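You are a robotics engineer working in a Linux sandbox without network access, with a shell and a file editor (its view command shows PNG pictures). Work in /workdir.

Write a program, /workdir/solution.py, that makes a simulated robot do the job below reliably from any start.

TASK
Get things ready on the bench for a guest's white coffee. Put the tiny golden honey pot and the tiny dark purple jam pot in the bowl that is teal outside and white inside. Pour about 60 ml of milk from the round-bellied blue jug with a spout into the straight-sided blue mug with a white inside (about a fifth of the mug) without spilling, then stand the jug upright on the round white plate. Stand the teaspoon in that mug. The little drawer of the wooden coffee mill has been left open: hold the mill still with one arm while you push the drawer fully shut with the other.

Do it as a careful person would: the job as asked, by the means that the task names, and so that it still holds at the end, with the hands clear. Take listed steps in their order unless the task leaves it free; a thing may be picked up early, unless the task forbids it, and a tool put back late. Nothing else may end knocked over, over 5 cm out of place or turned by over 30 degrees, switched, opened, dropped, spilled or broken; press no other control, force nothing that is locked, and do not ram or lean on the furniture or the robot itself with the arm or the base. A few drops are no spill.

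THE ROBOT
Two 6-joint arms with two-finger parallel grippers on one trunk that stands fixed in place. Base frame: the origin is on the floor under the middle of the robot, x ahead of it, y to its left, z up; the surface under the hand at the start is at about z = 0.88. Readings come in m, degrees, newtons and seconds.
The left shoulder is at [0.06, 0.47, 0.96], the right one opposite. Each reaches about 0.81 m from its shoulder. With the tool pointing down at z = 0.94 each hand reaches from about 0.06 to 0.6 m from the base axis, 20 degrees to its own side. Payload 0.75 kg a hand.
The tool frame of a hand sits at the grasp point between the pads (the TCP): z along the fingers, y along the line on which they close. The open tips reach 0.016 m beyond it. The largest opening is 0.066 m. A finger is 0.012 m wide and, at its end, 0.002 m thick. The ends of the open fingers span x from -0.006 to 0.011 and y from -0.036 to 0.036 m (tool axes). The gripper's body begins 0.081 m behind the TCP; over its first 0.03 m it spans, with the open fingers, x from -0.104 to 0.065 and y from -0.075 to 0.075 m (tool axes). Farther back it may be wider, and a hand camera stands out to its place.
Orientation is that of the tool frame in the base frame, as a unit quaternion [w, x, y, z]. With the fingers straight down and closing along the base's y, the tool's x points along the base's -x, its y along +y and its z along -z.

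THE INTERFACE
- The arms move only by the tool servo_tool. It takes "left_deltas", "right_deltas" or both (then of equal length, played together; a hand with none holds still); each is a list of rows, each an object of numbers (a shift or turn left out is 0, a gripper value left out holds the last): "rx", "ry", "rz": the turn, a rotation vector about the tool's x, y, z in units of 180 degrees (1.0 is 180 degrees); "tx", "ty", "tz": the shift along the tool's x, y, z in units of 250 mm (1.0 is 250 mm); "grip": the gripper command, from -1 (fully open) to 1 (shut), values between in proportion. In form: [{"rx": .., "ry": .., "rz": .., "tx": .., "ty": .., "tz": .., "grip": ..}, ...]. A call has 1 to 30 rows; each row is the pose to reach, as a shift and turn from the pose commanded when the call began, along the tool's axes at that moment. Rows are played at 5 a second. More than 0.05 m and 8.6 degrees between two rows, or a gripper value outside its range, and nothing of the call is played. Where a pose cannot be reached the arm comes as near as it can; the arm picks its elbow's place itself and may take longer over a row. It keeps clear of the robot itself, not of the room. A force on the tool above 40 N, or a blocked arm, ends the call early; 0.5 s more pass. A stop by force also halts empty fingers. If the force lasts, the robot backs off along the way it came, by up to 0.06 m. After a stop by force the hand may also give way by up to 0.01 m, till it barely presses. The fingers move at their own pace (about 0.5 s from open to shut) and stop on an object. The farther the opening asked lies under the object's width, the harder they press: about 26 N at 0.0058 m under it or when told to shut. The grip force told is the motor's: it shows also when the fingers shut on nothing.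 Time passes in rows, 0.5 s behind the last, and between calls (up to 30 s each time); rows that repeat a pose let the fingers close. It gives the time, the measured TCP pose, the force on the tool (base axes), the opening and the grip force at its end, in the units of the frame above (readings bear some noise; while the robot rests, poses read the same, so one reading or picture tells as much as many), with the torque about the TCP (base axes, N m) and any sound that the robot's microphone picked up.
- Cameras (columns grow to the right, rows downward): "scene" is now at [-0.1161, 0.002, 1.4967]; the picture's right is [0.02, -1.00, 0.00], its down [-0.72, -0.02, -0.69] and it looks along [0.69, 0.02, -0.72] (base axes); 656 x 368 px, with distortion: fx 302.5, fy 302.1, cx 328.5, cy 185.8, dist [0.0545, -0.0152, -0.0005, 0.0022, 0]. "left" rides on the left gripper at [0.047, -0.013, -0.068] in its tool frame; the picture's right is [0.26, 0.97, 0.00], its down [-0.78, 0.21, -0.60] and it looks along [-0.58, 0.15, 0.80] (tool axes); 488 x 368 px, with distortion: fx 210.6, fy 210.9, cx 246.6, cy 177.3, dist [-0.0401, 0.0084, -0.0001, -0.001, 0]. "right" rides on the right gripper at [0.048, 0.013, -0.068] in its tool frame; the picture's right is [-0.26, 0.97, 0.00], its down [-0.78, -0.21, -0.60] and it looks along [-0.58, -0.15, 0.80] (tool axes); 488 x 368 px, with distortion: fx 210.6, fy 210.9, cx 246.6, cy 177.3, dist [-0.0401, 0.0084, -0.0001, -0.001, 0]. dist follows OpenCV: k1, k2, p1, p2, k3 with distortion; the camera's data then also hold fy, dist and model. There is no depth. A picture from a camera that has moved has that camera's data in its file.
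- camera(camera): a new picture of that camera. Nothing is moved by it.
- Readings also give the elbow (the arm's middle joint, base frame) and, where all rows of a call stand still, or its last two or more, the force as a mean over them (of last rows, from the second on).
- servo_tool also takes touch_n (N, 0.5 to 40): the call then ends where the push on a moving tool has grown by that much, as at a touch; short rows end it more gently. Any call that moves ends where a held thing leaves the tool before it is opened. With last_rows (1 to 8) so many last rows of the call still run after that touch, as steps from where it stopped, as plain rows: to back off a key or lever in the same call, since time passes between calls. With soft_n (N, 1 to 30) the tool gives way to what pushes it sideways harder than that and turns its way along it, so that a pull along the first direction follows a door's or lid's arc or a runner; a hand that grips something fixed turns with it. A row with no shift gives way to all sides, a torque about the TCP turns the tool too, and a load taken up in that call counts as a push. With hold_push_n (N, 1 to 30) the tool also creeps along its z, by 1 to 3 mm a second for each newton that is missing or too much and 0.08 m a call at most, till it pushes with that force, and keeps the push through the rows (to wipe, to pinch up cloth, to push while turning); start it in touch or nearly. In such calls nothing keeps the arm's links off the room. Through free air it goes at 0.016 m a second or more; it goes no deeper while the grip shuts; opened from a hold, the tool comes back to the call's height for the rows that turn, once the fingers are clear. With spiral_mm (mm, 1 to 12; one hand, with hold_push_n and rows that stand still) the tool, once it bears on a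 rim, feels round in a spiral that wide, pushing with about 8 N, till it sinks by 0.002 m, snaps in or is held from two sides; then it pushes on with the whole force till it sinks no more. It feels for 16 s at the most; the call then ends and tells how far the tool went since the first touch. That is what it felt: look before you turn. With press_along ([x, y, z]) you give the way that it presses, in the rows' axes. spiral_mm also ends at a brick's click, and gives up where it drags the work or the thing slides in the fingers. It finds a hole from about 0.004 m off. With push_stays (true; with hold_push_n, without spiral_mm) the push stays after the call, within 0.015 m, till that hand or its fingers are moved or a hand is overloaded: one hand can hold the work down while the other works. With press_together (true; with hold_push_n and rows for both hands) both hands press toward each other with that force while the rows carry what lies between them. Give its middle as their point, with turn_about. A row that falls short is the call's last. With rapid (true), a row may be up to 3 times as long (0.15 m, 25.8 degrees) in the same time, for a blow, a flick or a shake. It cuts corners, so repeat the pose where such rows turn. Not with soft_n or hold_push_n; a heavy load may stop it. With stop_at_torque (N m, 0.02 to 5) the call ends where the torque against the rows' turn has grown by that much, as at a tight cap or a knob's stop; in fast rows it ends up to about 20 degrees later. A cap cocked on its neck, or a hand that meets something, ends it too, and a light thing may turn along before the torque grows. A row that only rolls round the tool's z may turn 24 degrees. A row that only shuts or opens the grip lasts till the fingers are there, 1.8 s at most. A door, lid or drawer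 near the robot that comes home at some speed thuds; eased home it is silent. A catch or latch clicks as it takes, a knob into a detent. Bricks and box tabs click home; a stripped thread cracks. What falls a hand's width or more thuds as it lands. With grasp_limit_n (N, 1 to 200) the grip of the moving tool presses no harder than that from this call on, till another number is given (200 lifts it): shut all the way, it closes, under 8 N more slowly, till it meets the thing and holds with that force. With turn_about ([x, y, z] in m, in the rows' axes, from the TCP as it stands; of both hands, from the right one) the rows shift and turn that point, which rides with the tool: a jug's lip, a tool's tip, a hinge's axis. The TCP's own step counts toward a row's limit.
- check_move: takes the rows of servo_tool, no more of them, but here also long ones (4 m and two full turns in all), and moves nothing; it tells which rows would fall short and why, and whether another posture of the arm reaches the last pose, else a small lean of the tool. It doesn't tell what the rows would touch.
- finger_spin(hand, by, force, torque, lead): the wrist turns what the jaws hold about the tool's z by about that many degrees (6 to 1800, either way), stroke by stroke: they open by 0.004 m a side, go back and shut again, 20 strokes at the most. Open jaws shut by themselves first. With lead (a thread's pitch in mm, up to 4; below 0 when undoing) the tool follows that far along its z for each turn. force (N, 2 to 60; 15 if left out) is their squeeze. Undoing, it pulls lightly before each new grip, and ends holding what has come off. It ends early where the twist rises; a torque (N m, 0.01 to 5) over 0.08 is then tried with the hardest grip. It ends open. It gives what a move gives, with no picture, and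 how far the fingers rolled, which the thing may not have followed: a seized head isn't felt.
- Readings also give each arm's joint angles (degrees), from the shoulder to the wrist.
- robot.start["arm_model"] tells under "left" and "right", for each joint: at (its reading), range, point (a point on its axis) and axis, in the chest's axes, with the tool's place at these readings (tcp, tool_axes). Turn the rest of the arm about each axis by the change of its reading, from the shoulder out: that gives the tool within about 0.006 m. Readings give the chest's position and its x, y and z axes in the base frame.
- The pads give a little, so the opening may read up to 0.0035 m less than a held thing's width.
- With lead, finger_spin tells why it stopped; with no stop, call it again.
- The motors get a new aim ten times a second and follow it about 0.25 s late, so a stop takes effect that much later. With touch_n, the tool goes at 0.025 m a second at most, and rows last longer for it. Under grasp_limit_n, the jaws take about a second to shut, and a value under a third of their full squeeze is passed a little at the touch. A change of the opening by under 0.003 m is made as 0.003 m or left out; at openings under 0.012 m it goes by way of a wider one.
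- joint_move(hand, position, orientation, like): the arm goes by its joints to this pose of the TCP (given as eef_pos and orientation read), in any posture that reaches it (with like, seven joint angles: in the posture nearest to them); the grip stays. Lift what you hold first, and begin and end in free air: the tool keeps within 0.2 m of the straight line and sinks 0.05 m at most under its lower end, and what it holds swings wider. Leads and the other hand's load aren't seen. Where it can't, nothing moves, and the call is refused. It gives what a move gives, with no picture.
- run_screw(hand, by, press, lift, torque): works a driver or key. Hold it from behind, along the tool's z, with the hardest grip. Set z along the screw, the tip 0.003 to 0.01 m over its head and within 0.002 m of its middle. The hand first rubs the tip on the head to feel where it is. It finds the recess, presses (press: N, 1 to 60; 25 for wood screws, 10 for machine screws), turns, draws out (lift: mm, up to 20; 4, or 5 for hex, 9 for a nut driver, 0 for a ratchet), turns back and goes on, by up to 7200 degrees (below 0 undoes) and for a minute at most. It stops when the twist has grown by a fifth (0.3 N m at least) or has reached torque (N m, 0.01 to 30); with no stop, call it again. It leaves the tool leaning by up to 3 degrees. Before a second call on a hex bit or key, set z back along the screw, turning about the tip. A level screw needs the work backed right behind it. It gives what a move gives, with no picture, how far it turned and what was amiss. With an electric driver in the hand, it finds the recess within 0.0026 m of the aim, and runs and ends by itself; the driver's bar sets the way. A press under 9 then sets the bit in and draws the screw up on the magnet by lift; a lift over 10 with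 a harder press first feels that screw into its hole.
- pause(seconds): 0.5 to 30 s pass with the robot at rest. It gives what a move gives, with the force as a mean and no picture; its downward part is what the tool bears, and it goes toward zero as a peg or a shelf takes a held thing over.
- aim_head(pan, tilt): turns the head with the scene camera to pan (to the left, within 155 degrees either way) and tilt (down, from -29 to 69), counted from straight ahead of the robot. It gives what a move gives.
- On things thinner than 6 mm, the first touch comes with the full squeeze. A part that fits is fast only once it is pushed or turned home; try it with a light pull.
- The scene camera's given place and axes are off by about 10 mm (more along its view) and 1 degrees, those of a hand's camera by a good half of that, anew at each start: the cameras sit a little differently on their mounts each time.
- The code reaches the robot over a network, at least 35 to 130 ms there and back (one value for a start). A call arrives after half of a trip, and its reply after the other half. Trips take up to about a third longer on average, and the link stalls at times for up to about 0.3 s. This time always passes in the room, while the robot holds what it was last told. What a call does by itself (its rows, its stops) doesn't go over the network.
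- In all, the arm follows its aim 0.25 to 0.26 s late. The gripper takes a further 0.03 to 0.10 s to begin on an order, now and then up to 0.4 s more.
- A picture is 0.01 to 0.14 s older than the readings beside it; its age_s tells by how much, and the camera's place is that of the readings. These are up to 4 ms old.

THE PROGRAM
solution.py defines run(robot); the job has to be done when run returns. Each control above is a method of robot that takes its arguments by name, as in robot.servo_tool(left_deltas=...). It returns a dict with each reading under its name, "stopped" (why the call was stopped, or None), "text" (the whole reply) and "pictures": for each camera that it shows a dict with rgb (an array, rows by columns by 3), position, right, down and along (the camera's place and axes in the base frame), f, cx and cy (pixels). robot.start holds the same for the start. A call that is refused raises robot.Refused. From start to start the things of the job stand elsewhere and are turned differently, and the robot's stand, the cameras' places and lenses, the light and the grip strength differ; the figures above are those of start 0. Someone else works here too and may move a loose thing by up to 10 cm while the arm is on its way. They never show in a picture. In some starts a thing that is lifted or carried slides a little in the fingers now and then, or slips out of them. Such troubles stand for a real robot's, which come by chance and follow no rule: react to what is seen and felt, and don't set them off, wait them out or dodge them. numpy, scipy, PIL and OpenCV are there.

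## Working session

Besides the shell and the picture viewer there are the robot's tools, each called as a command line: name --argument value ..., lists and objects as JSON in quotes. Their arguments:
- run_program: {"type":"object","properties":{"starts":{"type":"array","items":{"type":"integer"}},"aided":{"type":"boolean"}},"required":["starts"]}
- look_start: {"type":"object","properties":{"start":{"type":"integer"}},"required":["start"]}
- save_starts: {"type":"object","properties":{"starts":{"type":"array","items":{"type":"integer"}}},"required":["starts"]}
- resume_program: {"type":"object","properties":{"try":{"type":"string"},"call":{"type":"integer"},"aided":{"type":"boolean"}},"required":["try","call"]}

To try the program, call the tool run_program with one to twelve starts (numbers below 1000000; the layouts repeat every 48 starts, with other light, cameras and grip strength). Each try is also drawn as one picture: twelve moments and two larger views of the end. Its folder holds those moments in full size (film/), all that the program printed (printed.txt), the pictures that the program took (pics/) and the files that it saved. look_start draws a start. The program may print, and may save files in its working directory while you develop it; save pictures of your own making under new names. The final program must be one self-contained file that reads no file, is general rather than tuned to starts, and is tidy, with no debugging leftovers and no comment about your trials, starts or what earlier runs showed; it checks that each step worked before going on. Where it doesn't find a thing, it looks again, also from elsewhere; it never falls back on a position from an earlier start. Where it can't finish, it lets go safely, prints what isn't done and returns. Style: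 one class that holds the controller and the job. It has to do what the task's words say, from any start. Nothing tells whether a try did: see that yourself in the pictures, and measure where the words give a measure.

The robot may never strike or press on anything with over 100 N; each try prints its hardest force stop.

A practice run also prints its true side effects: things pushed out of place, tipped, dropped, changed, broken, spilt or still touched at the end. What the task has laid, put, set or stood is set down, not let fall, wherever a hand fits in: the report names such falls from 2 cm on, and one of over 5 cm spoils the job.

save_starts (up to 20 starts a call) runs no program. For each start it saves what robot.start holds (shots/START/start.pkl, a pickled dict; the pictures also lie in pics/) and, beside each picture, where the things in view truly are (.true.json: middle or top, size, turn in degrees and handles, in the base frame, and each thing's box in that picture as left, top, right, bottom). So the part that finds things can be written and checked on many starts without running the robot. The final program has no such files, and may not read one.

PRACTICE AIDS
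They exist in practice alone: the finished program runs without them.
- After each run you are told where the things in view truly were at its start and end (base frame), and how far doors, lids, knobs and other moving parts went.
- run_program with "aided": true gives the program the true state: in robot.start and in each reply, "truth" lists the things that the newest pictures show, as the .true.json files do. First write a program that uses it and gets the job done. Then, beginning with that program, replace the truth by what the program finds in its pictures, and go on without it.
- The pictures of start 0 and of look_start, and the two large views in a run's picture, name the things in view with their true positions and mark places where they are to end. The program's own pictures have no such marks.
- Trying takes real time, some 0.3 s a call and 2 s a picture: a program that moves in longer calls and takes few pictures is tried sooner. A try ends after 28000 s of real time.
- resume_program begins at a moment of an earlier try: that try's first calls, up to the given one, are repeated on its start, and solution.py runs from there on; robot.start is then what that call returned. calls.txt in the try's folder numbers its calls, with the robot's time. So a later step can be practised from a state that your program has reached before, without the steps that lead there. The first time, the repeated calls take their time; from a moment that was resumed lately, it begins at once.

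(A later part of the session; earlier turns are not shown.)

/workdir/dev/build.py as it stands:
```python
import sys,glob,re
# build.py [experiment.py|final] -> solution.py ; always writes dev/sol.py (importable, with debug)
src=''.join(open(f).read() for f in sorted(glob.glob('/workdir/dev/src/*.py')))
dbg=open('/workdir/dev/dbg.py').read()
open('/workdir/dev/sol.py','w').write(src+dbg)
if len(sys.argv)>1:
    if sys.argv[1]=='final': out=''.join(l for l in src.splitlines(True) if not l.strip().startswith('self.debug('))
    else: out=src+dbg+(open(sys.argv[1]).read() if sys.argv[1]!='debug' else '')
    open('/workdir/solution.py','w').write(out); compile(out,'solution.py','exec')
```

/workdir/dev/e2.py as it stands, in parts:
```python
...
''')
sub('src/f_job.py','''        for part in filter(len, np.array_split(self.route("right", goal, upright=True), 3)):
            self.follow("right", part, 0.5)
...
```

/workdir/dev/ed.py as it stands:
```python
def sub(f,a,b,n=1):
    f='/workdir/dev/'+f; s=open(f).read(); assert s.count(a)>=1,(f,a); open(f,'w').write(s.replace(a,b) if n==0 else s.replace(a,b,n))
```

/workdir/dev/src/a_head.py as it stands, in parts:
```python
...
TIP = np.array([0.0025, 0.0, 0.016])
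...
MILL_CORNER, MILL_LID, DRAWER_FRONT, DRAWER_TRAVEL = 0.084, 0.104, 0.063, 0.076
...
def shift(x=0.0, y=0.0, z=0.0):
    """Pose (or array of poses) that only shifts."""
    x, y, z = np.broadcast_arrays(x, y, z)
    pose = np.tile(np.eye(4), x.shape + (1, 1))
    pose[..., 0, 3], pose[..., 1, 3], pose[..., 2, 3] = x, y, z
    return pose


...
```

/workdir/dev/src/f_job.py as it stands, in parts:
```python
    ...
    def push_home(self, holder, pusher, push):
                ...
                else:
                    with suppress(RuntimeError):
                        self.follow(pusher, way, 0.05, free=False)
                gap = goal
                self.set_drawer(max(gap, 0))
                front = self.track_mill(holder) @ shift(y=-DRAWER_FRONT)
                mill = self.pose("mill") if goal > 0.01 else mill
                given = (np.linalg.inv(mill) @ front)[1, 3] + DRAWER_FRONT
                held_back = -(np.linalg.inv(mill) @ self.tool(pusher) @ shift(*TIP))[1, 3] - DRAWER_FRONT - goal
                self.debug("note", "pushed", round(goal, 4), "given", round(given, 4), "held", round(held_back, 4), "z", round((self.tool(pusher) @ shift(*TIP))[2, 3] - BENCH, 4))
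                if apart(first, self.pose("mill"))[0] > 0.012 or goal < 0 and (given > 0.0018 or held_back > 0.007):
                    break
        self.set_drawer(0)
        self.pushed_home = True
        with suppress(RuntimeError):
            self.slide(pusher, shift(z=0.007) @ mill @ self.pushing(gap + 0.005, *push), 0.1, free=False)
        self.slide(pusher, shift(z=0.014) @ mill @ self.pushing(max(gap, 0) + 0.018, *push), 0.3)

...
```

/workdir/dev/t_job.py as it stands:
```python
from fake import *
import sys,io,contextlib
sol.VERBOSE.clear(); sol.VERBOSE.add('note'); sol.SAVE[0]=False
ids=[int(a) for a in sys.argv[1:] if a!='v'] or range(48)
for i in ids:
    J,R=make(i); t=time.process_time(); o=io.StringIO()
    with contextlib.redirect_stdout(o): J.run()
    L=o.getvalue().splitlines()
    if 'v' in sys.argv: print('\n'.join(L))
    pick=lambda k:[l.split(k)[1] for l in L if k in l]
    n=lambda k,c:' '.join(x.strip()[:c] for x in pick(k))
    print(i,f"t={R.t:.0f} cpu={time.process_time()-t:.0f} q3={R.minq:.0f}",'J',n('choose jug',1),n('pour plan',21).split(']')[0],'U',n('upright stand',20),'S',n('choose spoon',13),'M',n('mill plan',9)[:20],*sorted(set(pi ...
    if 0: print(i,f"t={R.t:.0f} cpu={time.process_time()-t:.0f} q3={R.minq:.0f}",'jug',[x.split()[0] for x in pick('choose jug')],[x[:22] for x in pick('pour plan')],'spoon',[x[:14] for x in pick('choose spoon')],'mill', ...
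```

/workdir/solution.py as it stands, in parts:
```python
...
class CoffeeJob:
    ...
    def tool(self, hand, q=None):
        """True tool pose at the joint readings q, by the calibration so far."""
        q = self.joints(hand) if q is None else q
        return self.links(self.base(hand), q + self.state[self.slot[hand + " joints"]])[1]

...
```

resume_program --try "057_start299" --call 62 --aided true

```text
start 299: the program ran to its end; ended at 77 s after 10 calls; force stops 0; side effects: none; picture: runs/062_start299/film.png
truly, at the start (base frame, m): small honey pot middle [0.302, 0.176, 0.9], turned -22.0 degrees; bowl top [0.373, 0.396, 0.887], turned -68.0 degrees; small jam pot middle [0.379, 0.191, 0.9], turned 86.0 degrees; milk jug middle [0.29, 0.078, 0.93], turned 90.0 degrees; blue mug middle [0.391, -0.134, 0.924], turned -165.0 degrees; plate top [0.36, -0.31, 0.885], turned 0.0 degrees; coffee mill middle [0.524, 0.068, 0.978], turned -74.0 degrees; coffee mill drawer middle [0.456, 0.049, 0.921], slid to 0.06 (shut 0.0, open 0.075); teaspoon middle [0.27, -0.15, 0.887], turned -90.0 degrees; mug top [0.409, -0.129, 0.886], turned -165.0 degrees; coffee mill crank middle [0.54, 0.01, 1.101], turned to 0.0 degrees (shut 0.0, open 360.0); plate middle [0.36, -0.31, 0.891], turned 0.0 degrees; lettuce leaf middle [0.527, -0.128, 0.894], turned -92.0 degrees; orange half middle [0.531, 0.238, 0.912], turned 8.0 degrees; lettuce leaf middle [0.528, -0.22, 0.894], turned -89.0 degrees; teal breakfast bowl middle [0.373, 0.396, 0.911], turned -68.0 degrees
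truly, at the end (base frame, m): small honey pot middle [0.36, 0.411, 0.908], turned 54.0 degrees; bowl top [0.373, 0.396, 0.887], turned -68.0 degrees; small jam pot middle [0.389, 0.381, 0.91], turned 131.0 degrees; milk jug middle [0.273, 0.071, 0.93], turned 96.0 degrees; blue mug middle [0.391, -0.134, 0.924], turned -165.0 degrees; plate top [0.36, -0.31, 0.885], turned 0.0 degrees; coffee mill middle [0.524, 0.068, 0.978], turned -74.0 degrees; coffee mill drawer middle [0.456, 0.049, 0.921], slid to 0.06 (shut 0.0, open 0.075); teaspoon middle [0.27, -0.15, 0.887], turned -90.0 degrees; mug top [0.409, -0.129, 0.886], turned -165.0 degrees; teal breakfast bowl middle [0.373, 0.396, 0.911], turned -68.0 degrees; plate middle [0.36, -0.31, 0.891], turned 0.0 degrees; orange half middle [0.53, 0.403, 0.912], turned 58.0 degrees; orange half middle [0.529, 0.321, 0.912], turned -67.0 degrees; lettuce leaf middle [0.529, -0.313, 0.893], turned -90.0 degrees; orange half middle [0.531, 0.238, 0.912], turned 8.0 degrees
truly, parts that move: coffee mill drawer slides from 0 (shut) to 75 (open) mm: 60 at the start, 60 to 60 on the way, 60 at the end; coffee mill crank turns from 0 (shut) to 360 (open) degrees: 0 at the start, 0 to 0 on the way, 0 at the end
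```

```bash
cd /workdir/dev; sed -n 195,203p src/a_head.py; cat > e_tmp.py <<'E'
from ed import sub
sub('src/f_job.py','''                held_back = -(np.linalg.inv(mill) @ self.tool(pusher) @ shift(*TIP))[1, 3] - DRAWER_FRONT - goal
''','''                tips = (np.linalg.inv(mill) @ self.tool(pusher) @ shift(*TIP))[:3, 3]
                if goal > 0 and tips[2] > 0.072:
                    raise RuntimeError("the fingertips have slid up over the drawer's front")
                held_back = -tips[1] - DRAWER_FRONT - goal
''')
E
PYTHONPATH=. python3 e_tmp.py; export OMP_NUM_THREADS=1; python3 build.py; timeout 200 python3 t_job.py 3 10 2>&1 | tail -3; python3 build.py final; awk 'length>120' ../solution.py | head; wc -l ../solution.py; cp ../solution.py final_063.py
```

```text
                    (0, 0, 0, 0, 54, 150, 165, 4), (0, 0, 0, 0, 49, 125, 150, 5)],
            blob=("wood", 60, 80), turns=24),
        "drawer": Record(
            pieces=block("wood", (-43.9, 43.9), (-57.5, 0), (21.7, 72.3))
            + tube("any", drawer_handle, 4),
            solids=[(0, -29, 44, 29, 0, 21, 73), (0, -75, 21, 14, 4, 45, 55)], blob=None, turns=1),
        "honey": pot("gold"),
        "jam": pot("purple"),
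        "spoon": Record(
3 t=248 cpu=5 q3=32 J r 0.0097 [340.   0. U -0.0011 0.094 28 S left 0.0396 [ M 0.0239 le 
10 t=232 cpu=4 q3=41 J l 0.0039 [140.  24. U 0.0053 0.041 38 S left 0.0314 [ M 0.0134 le 
1916 ../solution.py
```

run_program --starts '[301,302,303,304,305,306,307,308,309,310,311,312]'

```text
start 301: the program ran to its end; ended at 229 s after 200 calls; force stops 0; side effects: none; picture: runs/063_start301/film.png
truly, at the start (base frame, m): small honey pot middle [0.295, 0.121, 0.9], turned 99.0 degrees; bowl top [0.332, 0.336, 0.887], turned 47.0 degrees; small jam pot middle [0.397, 0.126, 0.9], turned -152.0 degrees; milk jug middle [0.261, -0.048, 0.93], turned -94.0 degrees; blue mug middle [0.385, -0.238, 0.924], turned -178.0 degrees; plate top [0.36, -0.41, 0.885], turned 0.0 degrees; coffee mill middle [0.516, -0.028, 0.978], turned -159.0 degrees; coffee mill drawer middle [0.491, 0.038, 0.921], slid to 0.06 (shut 0.0, open 0.075); teaspoon middle [0.27, -0.25, 0.887], turned -90.0 degrees; coffee mill crank middle [0.46, -0.05, 1.101], turned to 0.0 degrees (shut 0.0, open 360.0); teal breakfast bowl middle [0.332, 0.336, 0.911], turned 47.0 degrees; egg middle [0.529, 0.452, 0.91], turned 161.0 degrees; egg middle [0.544, 0.494, 0.91], turned 95.0 degrees; egg middle [0.545, 0.535, 0.91], turned 57.0 degrees; egg tray middle [0.56, 0.48, 0.895], turned -90.0 degrees; orange half middle [0.53, 0.303, 0.912], turned 58.0 degrees
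truly, at the end (base frame, m): small honey pot middle [0.334, 0.355, 0.908], turned 131.0 degrees; bowl top [0.332, 0.336, 0.887], turned 48.0 degrees; small jam pot middle [0.335, 0.314, 0.91], turned 167.0 degrees; milk jug middle [0.378, -0.416, 0.935], turned -14.0 degrees; blue mug middle [0.385, -0.238, 0.924], turned -178.0 degrees; plate top [0.36, -0.41, 0.885], turned 0.0 degrees; coffee mill middle [0.517, -0.031, 0.978], turned -158.0 degrees; coffee mill drawer middle [0.512, -0.021, 0.921], slid to 0.0 (shut 0.0, open 0.075); teaspoon middle [0.381, -0.226, 0.951], turned -39.0 degrees; mug top [0.404, -0.237, 0.886], turned -178.0 degrees; teal breakfast bowl middle [0.332, 0.336, 0.911], turned 48.0 degrees; plate middle [0.36, -0.41, 0.891], turned 0.0 degrees; coffee mill crank middle [0.461, -0.054, 1.101], turned to -0.2 degrees (shut 0.0, open 360.0); orange half middle [0.53, 0.303, 0.912], turned 58.0 degrees; lettuce leaf middle [0.528, -0.32, 0.894], turned -89.0 degrees; lettuce leaf middle [0.529, -0.413, 0.893], turned -90.0 degrees
truly, parts that move: coffee mill drawer slides from 0 (shut) to 75 (open) mm: 60 at the start, -0 to 60 on the way, 0 at the end; coffee mill crank turns from 0 (shut) to 360 (open) degrees: 0 at the start, -0.2 to 0 on the way, -0.2 at the end
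The mug holds about 59 ml of milk.
All done.

start 302: the program ran to its end; ended at 325 s after 281 calls; force stops 0; side effects: none; picture: runs/063_start302/film.png
truly, at the start (base frame, m): small honey pot middle [0.265, 0.087, 0.9], turned -155.0 degrees; bowl top [0.364, 0.392, 0.887], turned -2.0 degrees; small jam pot middle [0.335, 0.034, 0.9], turned 10.0 degrees; milk jug middle [0.359, -0.072, 0.93], turned 30.0 degrees; blue mug middle [0.366, -0.207, 0.924], turned -172.0 degrees; plate top [0.346, -0.485, 0.885], turned -93.0 degrees; coffee mill middle [0.573, -0.049, 0.979], turned -21.0 degrees; coffee mill drawer middle [0.548, -0.115, 0.923], slid to 0.0596 (shut 0.0, open 0.075); teaspoon middle [0.3, -0.315, 0.887], turned 164.0 degrees; mug top [0.384, -0.205, 0.886], turned -172.0 degrees; teal breakfast bowl middle [0.364, 0.392, 0.911], turned -2.0 degrees; egg middle [0.529, 0.452, 0.91], turned 161.0 degrees; plate middle [0.346, -0.485, 0.891], turned -93.0 degrees; lettuce leaf middle [0.528, -0.32, 0.894], turned -89.0 degrees; egg middle [0.544, 0.494, 0.91], turned 95.0 degrees; lettuce leaf middle [0.527, -0.228, 0.894], turned -92.0 degrees
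truly, at the end (base frame, m): small honey pot middle [0.351, 0.377, 0.908], turned -140.0 degrees; bowl top [0.364, 0.392, 0.887], turned -2.0 degrees; small jam pot middle [0.377, 0.408, 0.908], turned 93.0 degrees; milk jug middle [0.365, -0.485, 0.935], turned 2.0 degrees; blue mug middle [0.366, -0.207, 0.924], turned -172.0 degrees; plate top [0.346, -0.485, 0.885], turned -93.0 degrees; coffee mill middle [0.575, -0.047, 0.978], turned -26.0 degrees; coffee mill drawer middle [0.57, -0.057, 0.921], slid to 0.0 (shut 0.0, open 0.075); teaspoon middle [0.383, -0.229, 0.951], turned 84.0 degrees; mug top [0.384, -0.205, 0.886], turned -172.0 degrees; teal breakfast bowl middle [0.364, 0.392, 0.911], turned -2.0 degrees; plate middle [0.346, -0.485, 0.891], turned -93.0 degrees; lettuce leaf middle [0.528, -0.32, 0.894], turned -89.0 degrees; lettuce leaf middle [0.529, -0.413, 0.893], turned -90.0 degrees; orange half middle [0.53, 0.303, 0.912], turned 58.0 degrees; egg middle [0.529, 0.452, 0.91], turned 161.0 degrees
truly, parts that move: coffee mill drawer slides from 0 (shut) to 75 (open) mm: 59.6 at the start, -0 to 59.6 on the way, 0 at the end; coffee mill crank turns from 0 (shut) to 360 (open) degrees: -0.4 at the start, -0.4 to 0.3 on the way, 0.3 at the end
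At 108 s: the jug has slid in the fingers.
The mug holds about 56 ml of milk.
All done.

start 303: the program ran to its end; ended at 378 s after 340 calls; force stops 1, the hardest at 41 N; side effects: none; picture: runs/063_start303/film.png
truly, at the start (base frame, m): small honey pot middle [0.318, 0.179, 0.9], turned 61.0 degrees; bowl top [0.336, 0.354, 0.887], turned 3.0 degrees; small jam pot middle [0.424, 0.235, 0.9], turned 126.0 degrees; milk jug middle [0.352, -0.067, 0.93], turned 3.0 degrees; blue mug middle [0.411, -0.18, 0.924], turned 180.0 degrees; plate top [0.41, -0.36, 0.885], turned 0.0 degrees; coffee mill middle [0.533, -0.021, 0.978], turned -93.0 degrees; coffee mill drawer middle [0.462, -0.017, 0.921], slid to 0.06 (shut 0.0, open 0.075); teaspoon middle [0.32, -0.2, 0.887], turned -90.0 degrees; mug top [0.43, -0.18, 0.886], turned 180.0 degrees; coffee mill crank middle [0.53, -0.081, 1.101], turned to 0.0 degrees (shut 0.0, open 360.0); teal breakfast bowl middle [0.336, 0.354, 0.911], turned 3.0 degrees; plate middle [0.41, -0.36, 0.891], turned 0.0 degrees; orange half middle [0.581, 0.188, 0.912], turned 8.0 degrees; lettuce leaf middle [0.577, -0.178, 0.894], turned -92.0 degrees; lettuce leaf middle [0.578, -0.27, 0.894], turned -89.0 degrees
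truly, at the end (base frame, m): small honey pot middle [0.337, 0.334, 0.908], turned 90.0 degrees; bowl top [0.336, 0.354, 0.887], turned 4.0 degrees; small jam pot middle [0.338, 0.374, 0.909], turned 155.0 degrees; milk jug middle [0.427, -0.37, 0.935], turned -41.0 degrees; blue mug middle [0.411, -0.18, 0.924], turned 180.0 degrees; plate top [0.41, -0.36, 0.885], turned 0.0 degrees; coffee mill middle [0.54, -0.02, 0.978], turned -86.0 degrees; coffee mill drawer middle [0.529, -0.021, 0.921], slid to 0.0 (shut 0.0, open 0.075); teaspoon middle [0.421, -0.205, 0.952], turned 62.0 degrees; mug top [0.43, -0.18, 0.886], turned 180.0 degrees; teal breakfast bowl middle [0.336, 0.354, 0.911], turned 4.0 degrees; plate middle [0.41, -0.36, 0.891], turned 0.0 degrees; coffee mill crank middle [0.544, -0.08, 1.101], turned to -0.1 degrees (shut 0.0, open 360.0); orange half middle [0.58, 0.353, 0.912], turned 58.0 degrees; lettuce leaf middle [0.579, -0.363, 0.893], turned -90.0 degrees; orange half middle [0.579, 0.271, 0.912], turned -67.0 degrees
truly, parts that move: coffee mill drawer slides from 0 (shut) to 75 (open) mm: 60 at the start, -0 to 60 on the way, 0 at the end; coffee mill crank turns from 0 (shut) to 360 (open) degrees: 0 at the start, -0.1 to 0 on the way, -0.1 at the end
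The mug holds about 56 ml of milk.
At 194 s: cannot find the plate.
At 300 s: the right arm was stopped in row 1 (right hand): the force on the tool passed its limit at 41 N (the readings are from after the stop).
All done.

start 304: the program ran to its end; ended at 252 s after 210 calls; force stops 0; side effects: none; picture: runs/063_start304/film.png
truly, at the start (base frame, m): small honey pot middle [0.327, 0.236, 0.9], turned -85.0 degrees; bowl top [0.312, 0.43, 0.887], turned -43.0 degrees; small jam pot middle [0.391, 0.206, 0.9], turned -60.0 degrees; milk jug middle [0.292, 0.029, 0.93], turned 166.0 degrees; blue mug middle [0.39, -0.155, 0.924], turned -6.0 degrees; plate top [0.344, -0.362, 0.885], turned -83.0 degrees; coffee mill middle [0.501, 0.078, 0.978], turned -96.0 degrees; coffee mill drawer middle [0.431, 0.085, 0.921], slid to 0.06 (shut 0.0, open 0.075); teaspoon middle [0.27, -0.15, 0.887], turned -90.0 degrees; mug top [0.371, -0.153, 0.886], turned -6.0 degrees; coffee mill crank middle [0.495, 0.018, 1.101], turned to 0.0 degrees (shut 0.0, open 360.0); lettuce leaf middle [0.527, -0.128, 0.894], turned -92.0 degrees; plate middle [0.344, -0.362, 0.891], turned -83.0 degrees; orange half middle [0.531, 0.238, 0.912], turned 8.0 degrees; lettuce leaf middle [0.528, -0.22, 0.894], turned -89.0 degrees; teal breakfast bowl middle [0.312, 0.43, 0.911], turned -43.0 degrees
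truly, at the end (base frame, m): small honey pot middle [0.292, 0.429, 0.908], turned -25.0 degrees; bowl top [0.313, 0.43, 0.887], turned -43.0 degrees; small jam pot middle [0.333, 0.432, 0.909], turned -146.0 degrees; milk jug middle [0.336, -0.353, 0.935], turned 135.0 degrees; blue mug middle [0.39, -0.155, 0.924], turned -5.0 degrees; plate top [0.344, -0.362, 0.885], turned -83.0 degrees; coffee mill middle [0.5, 0.083, 0.978], turned -92.0 degrees; coffee mill drawer middle [0.489, 0.083, 0.921], slid to 0.0 (shut 0.0, open 0.075); teaspoon middle [0.345, -0.152, 0.953], turned -9.0 degrees; mug top [0.371, -0.153, 0.886], turned -5.0 degrees; teal breakfast bowl middle [0.313, 0.43, 0.911], turned -43.0 degrees; plate middle [0.344, -0.362, 0.891], turned -83.0 degrees; orange half middle [0.529, 0.321, 0.912], turned -67.0 degrees; orange half middle [0.53, 0.403, 0.912], turned 58.0 degrees; lettuce leaf middle [0.529, -0.313, 0.893], turned -90.0 degrees; orange half middle [0.531, 0.238, 0.912], turned 8.0 degrees
truly, parts that move: coffee mill drawer slides from 0 (shut) to 75 (open) mm: 60 at the start, -0 to 60.5 on the way, 0 at the end; coffee mill crank turns from 0 (shut) to 360 (open) degrees: 0 at the start, 0 to 0.7 on the way, 0.7 at the end
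The mug holds about 56 ml of milk.
All done.

start 305: the program ran to its end; ended at 270 s after 206 calls; force stops 0; side effects: none; picture: runs/063_start305/film.png
truly, at the start (base frame, m): small honey pot middle [0.243, 0.29, 0.9], turned 65.0 degrees; bowl top [0.298, 0.416, 0.887], turned -167.0 degrees; small jam pot middle [0.426, 0.229, 0.9], turned -6.0 degrees; milk jug middle [0.354, 0.067, 0.93], turned -148.0 degrees; blue mug middle [0.382, -0.095, 0.924], turned -97.0 degrees; plate top [0.344, -0.373, 0.885], turned 7.0 degrees; coffee mill middle [0.567, 0.058, 0.978], turned -37.0 degrees; coffee mill drawer middle [0.525, 0.001, 0.921], slid to 0.06 (shut 0.0, open 0.075); teaspoon middle [0.27, -0.15, 0.887], turned -90.0 degrees; coffee mill crank middle [0.615, 0.022, 1.101], turned to 0.0 degrees (shut 0.0, open 360.0); lettuce leaf middle [0.527, -0.128, 0.894], turned -92.0 degrees; plate middle [0.344, -0.373, 0.891], turned 7.0 degrees; lettuce leaf middle [0.528, -0.22, 0.894], turned -89.0 degrees; orange half middle [0.531, 0.238, 0.912], turned 8.0 degrees; teal breakfast bowl middle [0.298, 0.416, 0.911], turned -167.0 degrees; tray of washed lettuce middle [0.565, -0.22, 0.892], turned -90.0 degrees
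truly, at the end (base frame, m): small honey pot middle [0.278, 0.416, 0.908], turned 126.0 degrees; bowl top [0.298, 0.416, 0.887], turned -167.0 degrees; small jam pot middle [0.319, 0.416, 0.91], turned 45.0 degrees; milk jug middle [0.34, -0.357, 0.935], turned 106.0 degrees; blue mug middle [0.382, -0.095, 0.924], turned -97.0 degrees; plate top [0.344, -0.373, 0.885], turned 7.0 degrees; coffee mill middle [0.568, 0.055, 0.978], turned -45.0 degrees; coffee mill drawer middle [0.56, 0.048, 0.921], slid to 0.0 (shut 0.0, open 0.075); teaspoon middle [0.397, -0.098, 0.951], turned 124.0 degrees; mug top [0.384, -0.077, 0.886], turned -97.0 degrees; teal breakfast bowl middle [0.298, 0.416, 0.911], turned -167.0 degrees; plate middle [0.344, -0.373, 0.891], turned 7.0 degrees; orange half middle [0.529, 0.321, 0.912], turned -67.0 degrees; orange half middle [0.53, 0.403, 0.912], turned 58.0 degrees; lettuce leaf middle [0.529, -0.313, 0.893], turned -90.0 degrees; orange half middle [0.531, 0.238, 0.912], turned 8.0 degrees
truly, parts that move: coffee mill drawer slides from 0 (shut) to 75 (open) mm: 60 at the start, -0 to 60.1 on the way, 0 at the end; coffee mill crank turns from 0 (shut) to 360 (open) degrees: 0 at the start, 0 to 0 on the way, 0 at the end
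At 34 s: the jam is not where it was.
The mug holds about 56 ml of milk.
All done.

start 306: the program ran to its end; ended at 421 s after 322 calls; force stops 0; side effects: none; picture: runs/063_start306/film.png
truly, at the start (base frame, m): small honey pot middle [0.474, 0.229, 0.9], turned 9.0 degrees; bowl top [0.474, 0.438, 0.887], turned -56.0 degrees; small jam pot middle [0.549, 0.229, 0.9], turned -43.0 degrees; milk jug middle [0.447, 0.028, 0.93], turned 178.0 degrees; blue mug middle [0.511, -0.08, 0.924], turned 180.0 degrees; plate top [0.489, -0.301, 0.885], turned 4.0 degrees; coffee mill middle [0.6, 0.11, 0.978], turned -90.0 degrees; coffee mill drawer middle [0.529, 0.11, 0.921], slid to 0.06 (shut 0.0, open 0.075); teaspoon middle [0.42, -0.1, 0.887], turned -90.0 degrees; coffee mill crank middle [0.6, 0.05, 1.101], turned to 0.0 degrees (shut 0.0, open 360.0); plate middle [0.489, -0.301, 0.891], turned 4.0 degrees
truly, at the end (base frame, m): small honey pot middle [0.461, 0.454, 0.908], turned 55.0 degrees; bowl top [0.473, 0.437, 0.887], turned -54.0 degrees; small jam pot middle [0.485, 0.421, 0.908], turned 25.0 degrees; milk jug middle [0.49, -0.317, 0.935], turned -76.0 degrees; blue mug middle [0.511, -0.08, 0.924], turned 180.0 degrees; plate top [0.489, -0.301, 0.885], turned 4.0 degrees; coffee mill middle [0.601, 0.11, 0.978], turned -90.0 degrees; coffee mill drawer middle [0.59, 0.11, 0.921], slid to 0.0 (shut 0.0, open 0.075); teaspoon middle [0.505, -0.077, 0.952], turned -10.0 degrees; mug top [0.53, -0.08, 0.886], turned 180.0 degrees; teal breakfast bowl middle [0.473, 0.437, 0.911], turned -54.0 degrees; plate middle [0.489, -0.301, 0.891], turned 4.0 degrees
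truly, parts that move: coffee mill drawer slides from 0 (shut) to 75 (open) mm: 60 at the start, -0 to 60 on the way, 0 at the end; coffee mill crank turns from 0 (shut) to 360 (open) degrees: 0 at the start, -0.3 to 0 on the way, -0.3 at the end
At 53 s: cannot find the jam.
The mug holds about 56 ml of milk.
All done.

start 307: the program ran to its end; ended at 241 s after 204 calls; force stops 0; side effects: none; picture: runs/063_start307/film.png
truly, at the start (base frame, m): small honey pot middle [0.296, 0.29, 0.9], turned -49.0 degrees; bowl top [0.335, 0.453, 0.887], turned 148.0 degrees; small jam pot middle [0.337, 0.099, 0.9], turned -54.0 degrees; milk jug middle [0.333, -0.006, 0.93], turned -175.0 degrees; blue mug middle [0.361, -0.13, 0.924], turned 180.0 degrees; plate top [0.328, -0.388, 0.885], turned 80.0 degrees; coffee mill middle [0.516, 0.048, 0.978], turned -114.0 degrees; coffee mill drawer middle [0.452, 0.077, 0.921], slid to 0.06 (shut 0.0, open 0.075); teaspoon middle [0.27, -0.15, 0.887], turned -90.0 degrees; mug top [0.38, -0.13, 0.886], turned 180.0 degrees; coffee mill crank middle [0.491, -0.007, 1.101], turned to 0.0 degrees (shut 0.0, open 360.0); orange half middle [0.531, 0.238, 0.912], turned 8.0 degrees; orange half middle [0.529, 0.321, 0.912], turned -67.0 degrees; lettuce leaf middle [0.527, -0.128, 0.894], turned -92.0 degrees; teal breakfast bowl middle [0.335, 0.453, 0.911], turned 148.0 degrees; lettuce leaf middle [0.528, -0.22, 0.894], turned -89.0 degrees
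truly, at the end (base frame, m): small honey pot middle [0.348, 0.44, 0.908], turned -34.0 degrees; bowl top [0.334, 0.454, 0.887], turned 148.0 degrees; small jam pot middle [0.321, 0.469, 0.909], turned -70.0 degrees; milk jug middle [0.328, -0.371, 0.935], turned 92.0 degrees; blue mug middle [0.361, -0.13, 0.924], turned 180.0 degrees; plate top [0.328, -0.388, 0.885], turned 80.0 degrees; coffee mill middle [0.514, 0.051, 0.978], turned -113.0 degrees; coffee mill drawer middle [0.504, 0.055, 0.921], slid to 0.0002 (shut 0.0, open 0.075); teaspoon middle [0.365, -0.151, 0.952], turned 68.0 degrees; mug top [0.38, -0.13, 0.886], turned 180.0 degrees; teal breakfast bowl middle [0.334, 0.454, 0.911], turned 148.0 degrees; plate middle [0.328, -0.388, 0.891], turned 80.0 degrees; orange half middle [0.529, 0.321, 0.912], turned -67.0 degrees; orange half middle [0.53, 0.403, 0.912], turned 58.0 degrees; lettuce leaf middle [0.529, -0.313, 0.893], turned -90.0 degrees; orange half middle [0.531, 0.238, 0.912], turned 8.0 degrees
truly, parts that move: coffee mill drawer slides from 0 (shut) to 75 (open) mm: 60 at the start, -0 to 60 on the way, 0.2 at the end; coffee mill crank turns from 0 (shut) to 360 (open) degrees: 0 at the start, 0 to 0.2 on the way, 0.2 at the end
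The mug holds about 56 ml of milk.
All done.

start 308: the program ran to its end; ended at 325 s after 252 calls; force stops 0; side effects: none; picture: runs/063_start308/film.png
truly, at the start (base frame, m): small honey pot middle [0.357, 0.138, 0.9], turned -118.0 degrees; bowl top [0.415, 0.431, 0.887], turned -65.0 degrees; small jam pot middle [0.489, 0.256, 0.9], turned 170.0 degrees; milk jug middle [0.378, 0.03, 0.93], turned 0.0 degrees; blue mug middle [0.411, -0.08, 0.924], turned 180.0 degrees; plate top [0.41, -0.26, 0.885], turned 0.0 degrees; coffee mill middle [0.5, 0.11, 0.978], turned -90.0 degrees; coffee mill drawer middle [0.429, 0.11, 0.921], slid to 0.06 (shut 0.0, open 0.075); teaspoon middle [0.32, -0.1, 0.887], turned -90.0 degrees; mug top [0.43, -0.08, 0.886], turned 180.0 degrees; coffee mill crank middle [0.5, 0.05, 1.101], turned to 0.0 degrees (shut 0.0, open 360.0); plate middle [0.41, -0.26, 0.891], turned 0.0 degrees; teal breakfast bowl middle [0.415, 0.431, 0.911], turned -65.0 degrees; orange half middle [0.581, 0.288, 0.912], turned 8.0 degrees; orange half middle [0.579, 0.371, 0.912], turned -67.0 degrees; lettuce leaf middle [0.579, -0.263, 0.893], turned -90.0 degrees
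truly, at the end (base frame, m): small honey pot middle [0.429, 0.445, 0.908], turned -43.0 degrees; bowl top [0.415, 0.431, 0.887], turned -65.0 degrees; small jam pot middle [0.4, 0.417, 0.909], turned -177.0 degrees; milk jug middle [0.426, -0.274, 0.935], turned -45.0 degrees; blue mug middle [0.411, -0.08, 0.924], turned -180.0 degrees; plate top [0.41, -0.26, 0.885], turned 0.0 degrees; coffee mill middle [0.502, 0.118, 0.978], turned -82.0 degrees; coffee mill drawer middle [0.492, 0.116, 0.921], slid to 0.0 (shut 0.0, open 0.075); teaspoon middle [0.429, -0.106, 0.953], turned 82.0 degrees; mug top [0.43, -0.08, 0.886], turned -180.0 degrees; teal breakfast bowl middle [0.415, 0.431, 0.911], turned -65.0 degrees; plate middle [0.41, -0.26, 0.891], turned 0.0 degrees; coffee mill crank middle [0.51, 0.058, 1.101], turned to 0.5 degrees (shut 0.0, open 360.0); orange half middle [0.579, 0.371, 0.912], turned -67.0 degrees; orange half middle [0.581, 0.288, 0.912], turned 8.0 degrees; orange half middle [0.58, 0.453, 0.912], turned 58.0 degrees
truly, parts that move: coffee mill drawer slides from 0 (shut) to 75 (open) mm: 60 at the start, -0 to 60.3 on the way, 0 at the end; coffee mill crank turns from 0 (shut) to 360 (open) degrees: 0 at the start, 0 to 0.5 on the way, 0.5 at the end
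The mug holds about 56 ml of milk.
All done.

start 309: the program ran to its end; ended at 336 s after 246 calls; force stops 0; side effects: none; picture: runs/063_start309/film.png
truly, at the start (base frame, m): small honey pot middle [0.301, 0.229, 0.9], turned -73.0 degrees; bowl top [0.332, 0.458, 0.887], turned -21.0 degrees; small jam pot middle [0.426, 0.237, 0.9], turned -127.0 degrees; milk jug middle [0.347, 0.005, 0.93], turned 99.0 degrees; blue mug middle [0.372, -0.139, 0.924], turned -171.0 degrees; plate top [0.319, -0.378, 0.885], turned 106.0 degrees; coffee mill middle [0.517, 0.071, 0.978], turned -73.0 degrees; coffee mill drawer middle [0.449, 0.05, 0.921], slid to 0.06 (shut 0.0, open 0.075); teaspoon middle [0.27, -0.15, 0.887], turned -90.0 degrees; mug top [0.39, -0.136, 0.886], turned -171.0 degrees; coffee mill crank middle [0.535, 0.013, 1.101], turned to 0.0 degrees (shut 0.0, open 360.0); lettuce leaf middle [0.527, -0.128, 0.894], turned -92.0 degrees; plate middle [0.319, -0.378, 0.891], turned 106.0 degrees; orange half middle [0.531, 0.238, 0.912], turned 8.0 degrees; lettuce leaf middle [0.528, -0.22, 0.894], turned -89.0 degrees; tray of washed lettuce middle [0.565, -0.22, 0.892], turned -90.0 degrees
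truly, at the end (base frame, m): small honey pot middle [0.35, 0.445, 0.908], turned -57.0 degrees; bowl top [0.334, 0.456, 0.887], turned -20.0 degrees; small jam pot middle [0.318, 0.471, 0.91], turned -45.0 degrees; milk jug middle [0.338, -0.374, 0.935], turned 15.0 degrees; blue mug middle [0.372, -0.139, 0.924], turned -171.0 degrees; plate top [0.319, -0.378, 0.885], turned 106.0 degrees; coffee mill middle [0.521, 0.075, 0.978], turned -70.0 degrees; coffee mill drawer middle [0.511, 0.072, 0.921], slid to 0.0 (shut 0.0, open 0.075); teaspoon middle [0.374, -0.16, 0.953], turned 52.0 degrees; mug top [0.39, -0.136, 0.886], turned -171.0 degrees; plate middle [0.319, -0.378, 0.891], turned 106.0 degrees; teal breakfast bowl middle [0.334, 0.456, 0.911], turned -20.0 degrees; orange half middle [0.529, 0.321, 0.912], turned -67.0 degrees; orange half middle [0.53, 0.403, 0.912], turned 58.0 degrees; lettuce leaf middle [0.529, -0.313, 0.893], turned -90.0 degrees; orange half middle [0.531, 0.238, 0.912], turned 8.0 degrees
truly, parts that move: coffee mill drawer slides from 0 (shut) to 75 (open) mm: 60 at the start, -0 to 60 on the way, 0 at the end; coffee mill crank turns from 0 (shut) to 360 (open) degrees: 0 at the start, 0 to 0.1 on the way, 0.1 at the end
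At 34 s: the jam is not where it was.
At 138 s: the mug is not where it was.
The mug holds about 59 ml of milk.
All done.

start 310: the program ran to its end; ended at 283 s after 247 calls; force stops 0; side effects: none; picture: runs/063_start310/film.png
truly, at the start (base frame, m): small honey pot middle [0.367, 0.281, 0.9], turned -90.0 degrees; bowl top [0.388, 0.417, 0.887], turned -150.0 degrees; small jam pot middle [0.484, 0.276, 0.9], turned -170.0 degrees; milk jug middle [0.319, 0.077, 0.93], turned -20.0 degrees; blue mug middle [0.431, -0.062, 0.924], turned -9.0 degrees; plate top [0.41, -0.26, 0.885], turned 0.0 degrees; coffee mill middle [0.559, 0.114, 0.978], turned -153.0 degrees; coffee mill drawer middle [0.527, 0.177, 0.921], slid to 0.06 (shut 0.0, open 0.075); teaspoon middle [0.315, -0.064, 0.887], turned 98.0 degrees; coffee mill crank middle [0.505, 0.087, 1.101], turned to 0.0 degrees (shut 0.0, open 360.0); teal breakfast bowl middle [0.388, 0.417, 0.911], turned -150.0 degrees; plate middle [0.41, -0.26, 0.891], turned 0.0 degrees; orange half middle [0.581, 0.288, 0.912], turned 8.0 degrees; orange half middle [0.579, 0.371, 0.912], turned -67.0 degrees; lettuce leaf middle [0.579, -0.263, 0.893], turned -90.0 degrees
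truly, at the end (base frame, m): small honey pot middle [0.373, 0.431, 0.908], turned -79.0 degrees; bowl top [0.388, 0.417, 0.887], turned -150.0 degrees; small jam pot middle [0.403, 0.402, 0.909], turned -156.0 degrees; milk jug middle [0.399, -0.249, 0.935], turned 134.0 degrees; blue mug middle [0.431, -0.062, 0.924], turned -9.0 degrees; plate top [0.41, -0.26, 0.885], turned 0.0 degrees; coffee mill middle [0.559, 0.112, 0.978], turned -153.0 degrees; coffee mill drawer middle [0.554, 0.122, 0.921], slid to 0.0 (shut 0.0, open 0.075); teaspoon middle [0.4, -0.082, 0.952], turned 64.0 degrees; mug top [0.413, -0.059, 0.886], turned -9.0 degrees; teal breakfast bowl middle [0.388, 0.417, 0.911], turned -150.0 degrees; plate middle [0.41, -0.26, 0.891], turned 0.0 degrees; coffee mill crank middle [0.505, 0.085, 1.101], turned to 0.1 degrees (shut 0.0, open 360.0); orange half middle [0.579, 0.371, 0.912], turned -67.0 degrees; orange half middle [0.581, 0.288, 0.912], turned 8.0 degrees; orange half middle [0.58, 0.453, 0.912], turned 58.0 degrees
truly, parts that move: coffee mill drawer slides from 0 (shut) to 75 (open) mm: 60 at the start, -0 to 60 on the way, 0 at the end; coffee mill crank turns from 0 (shut) to 360 (open) degrees: 0 at the start, 0 to 0.3 on the way, 0.1 at the end
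The mug holds about 57 ml of milk.
All done.

start 311: the program ran to its end; ended at 316 s after 268 calls; force stops 2, the hardest at 40 N; side effects: none; picture: runs/063_start311/film.png
truly, at the start (base frame, m): small honey pot middle [0.341, 0.198, 0.9], turned 14.0 degrees; bowl top [0.388, 0.465, 0.887], turned -54.0 degrees; small jam pot middle [0.477, 0.288, 0.9], turned 7.0 degrees; milk jug middle [0.389, 0.114, 0.93], turned 7.0 degrees; blue mug middle [0.457, -0.065, 0.924], turned 88.0 degrees; plate top [0.369, -0.329, 0.885], turned 5.0 degrees; coffee mill middle [0.605, 0.102, 0.979], turned -21.0 degrees; coffee mill drawer middle [0.58, 0.036, 0.923], slid to 0.0596 (shut 0.0, open 0.075); teaspoon middle [0.32, -0.1, 0.887], turned -90.0 degrees; mug top [0.456, -0.084, 0.886], turned 88.0 degrees; plate middle [0.369, -0.329, 0.891], turned 5.0 degrees; coffee mill crank middle [0.663, 0.083, 1.102], turned to -0.4 degrees (shut 0.0, open 360.0); teal breakfast bowl middle [0.388, 0.465, 0.911], turned -54.0 degrees; orange half middle [0.581, 0.288, 0.912], turned 8.0 degrees; lettuce leaf middle [0.577, -0.078, 0.894], turned -92.0 degrees; lettuce leaf middle [0.578, -0.17, 0.894], turned -89.0 degrees
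truly, at the end (base frame, m): small honey pot middle [0.402, 0.451, 0.908], turned 58.0 degrees; bowl top [0.388, 0.465, 0.887], turned -54.0 degrees; small jam pot middle [0.376, 0.482, 0.908], turned 17.0 degrees; milk jug middle [0.357, -0.318, 0.935], turned 135.0 degrees; blue mug middle [0.457, -0.065, 0.924], turned 88.0 degrees; plate top [0.369, -0.329, 0.885], turned 5.0 degrees; coffee mill middle [0.666, 0.111, 0.978], turned -31.0 degrees; coffee mill drawer middle [0.661, 0.102, 0.921], slid to 0.0 (shut 0.0, open 0.075); teaspoon middle [0.445, -0.108, 0.953], turned 58.0 degrees; mug top [0.456, -0.084, 0.886], turned 88.0 degrees; plate middle [0.369, -0.329, 0.891], turned 5.0 degrees; teal breakfast bowl middle [0.388, 0.465, 0.911], turned -54.0 degrees; orange half middle [0.579, 0.371, 0.912], turned -67.0 degrees; orange half middle [0.581, 0.288, 0.912], turned 8.0 degrees; orange half middle [0.58, 0.453, 0.912], turned 58.0 degrees; lettuce leaf middle [0.579, -0.263, 0.893], turned -90.0 degrees
truly, parts that move: coffee mill drawer slides from 0 (shut) to 75 (open) mm: 59.6 at the start, -0 to 59.8 on the way, 0 at the end; coffee mill crank turns from 0 (shut) to 360 (open) degrees: -0.4 at the start, -0.4 to 1.5 on the way, 0.8 at the end
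The mug holds about 57 ml of milk.
At 248 s: the mill is not where it was.
All done.

start 312: the program ran to its end; ended at 313 s after 246 calls; force stops 0; side effects: none; picture: runs/063_start312/film.png
truly, at the start (base frame, m): small honey pot middle [0.302, 0.155, 0.9], turned -98.0 degrees; bowl top [0.338, 0.39, 0.887], turned 134.0 degrees; small jam pot middle [0.387, 0.181, 0.9], turned -16.0 degrees; milk jug middle [0.328, -0.02, 0.93], turned 0.0 degrees; blue mug middle [0.387, -0.143, 0.924], turned 172.0 degrees; plate top [0.332, -0.357, 0.885], turned -177.0 degrees; coffee mill middle [0.45, 0.06, 0.978], turned -90.0 degrees; coffee mill drawer middle [0.379, 0.06, 0.921], slid to 0.06 (shut 0.0, open 0.075); teaspoon middle [0.27, -0.15, 0.887], turned -90.0 degrees; coffee mill crank middle [0.45, 0.0, 1.101], turned to 0.0 degrees (shut 0.0, open 360.0); lettuce leaf middle [0.527, -0.128, 0.894], turned -92.0 degrees; teal breakfast bowl middle [0.338, 0.39, 0.911], turned 134.0 degrees; plate middle [0.332, -0.357, 0.891], turned -177.0 degrees; orange half middle [0.531, 0.238, 0.912], turned 8.0 degrees; lettuce leaf middle [0.528, -0.22, 0.894], turned -89.0 degrees; orange half middle [0.529, 0.321, 0.912], turned -67.0 degrees
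truly, at the end (base frame, m): small honey pot middle [0.325, 0.402, 0.908], turned -53.0 degrees; bowl top [0.339, 0.388, 0.887], turned 135.0 degrees; small jam pot middle [0.355, 0.373, 0.91], turned -35.0 degrees; milk jug middle [0.352, -0.348, 0.935], turned 16.0 degrees; blue mug middle [0.387, -0.143, 0.924], turned 172.0 degrees; plate top [0.332, -0.357, 0.885], turned -177.0 degrees; coffee mill middle [0.447, 0.059, 0.978], turned -93.0 degrees; coffee mill drawer middle [0.436, 0.059, 0.921], slid to 0.0 (shut 0.0, open 0.075); teaspoon middle [0.406, -0.172, 0.952], turned 90.0 degrees; mug top [0.405, -0.145, 0.886], turned 172.0 degrees; teal breakfast bowl middle [0.339, 0.388, 0.911], turned 135.0 degrees; plate middle [0.332, -0.357, 0.891], turned -177.0 degrees; orange half middle [0.529, 0.321, 0.912], turned -67.0 degrees; orange half middle [0.53, 0.403, 0.912], turned 58.0 degrees; lettuce leaf middle [0.529, -0.313, 0.893], turned -90.0 degrees; orange half middle [0.531, 0.238, 0.912], turned 8.0 degrees
truly, parts that move: coffee mill drawer slides from 0 (shut) to 75 (open) mm: 60 at the start, -0 to 60.2 on the way, 0 at the end; coffee mill crank turns from 0 (shut) to 360 (open) degrees: 0 at the start, 0 to 0.5 on the way, 0.5 at the end
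The mug holds about 59 ml of milk.
All done.
```

```bash
cd /workdir; cmp solution.py dev/final_063.py && echo same; wc -l solution.py; ls runs | tail -15; ls runs/063_start302
```

```text
same
1916 solution.py
060_start298
061_start298
062_start299
063_start301
063_start302
063_start303
063_start304
063_start305
063_start306
063_start307
063_start308
063_start309
063_start310
063_start311
063_start312
calls.txt
film
film.png
pics
printed.txt
solution.py
```

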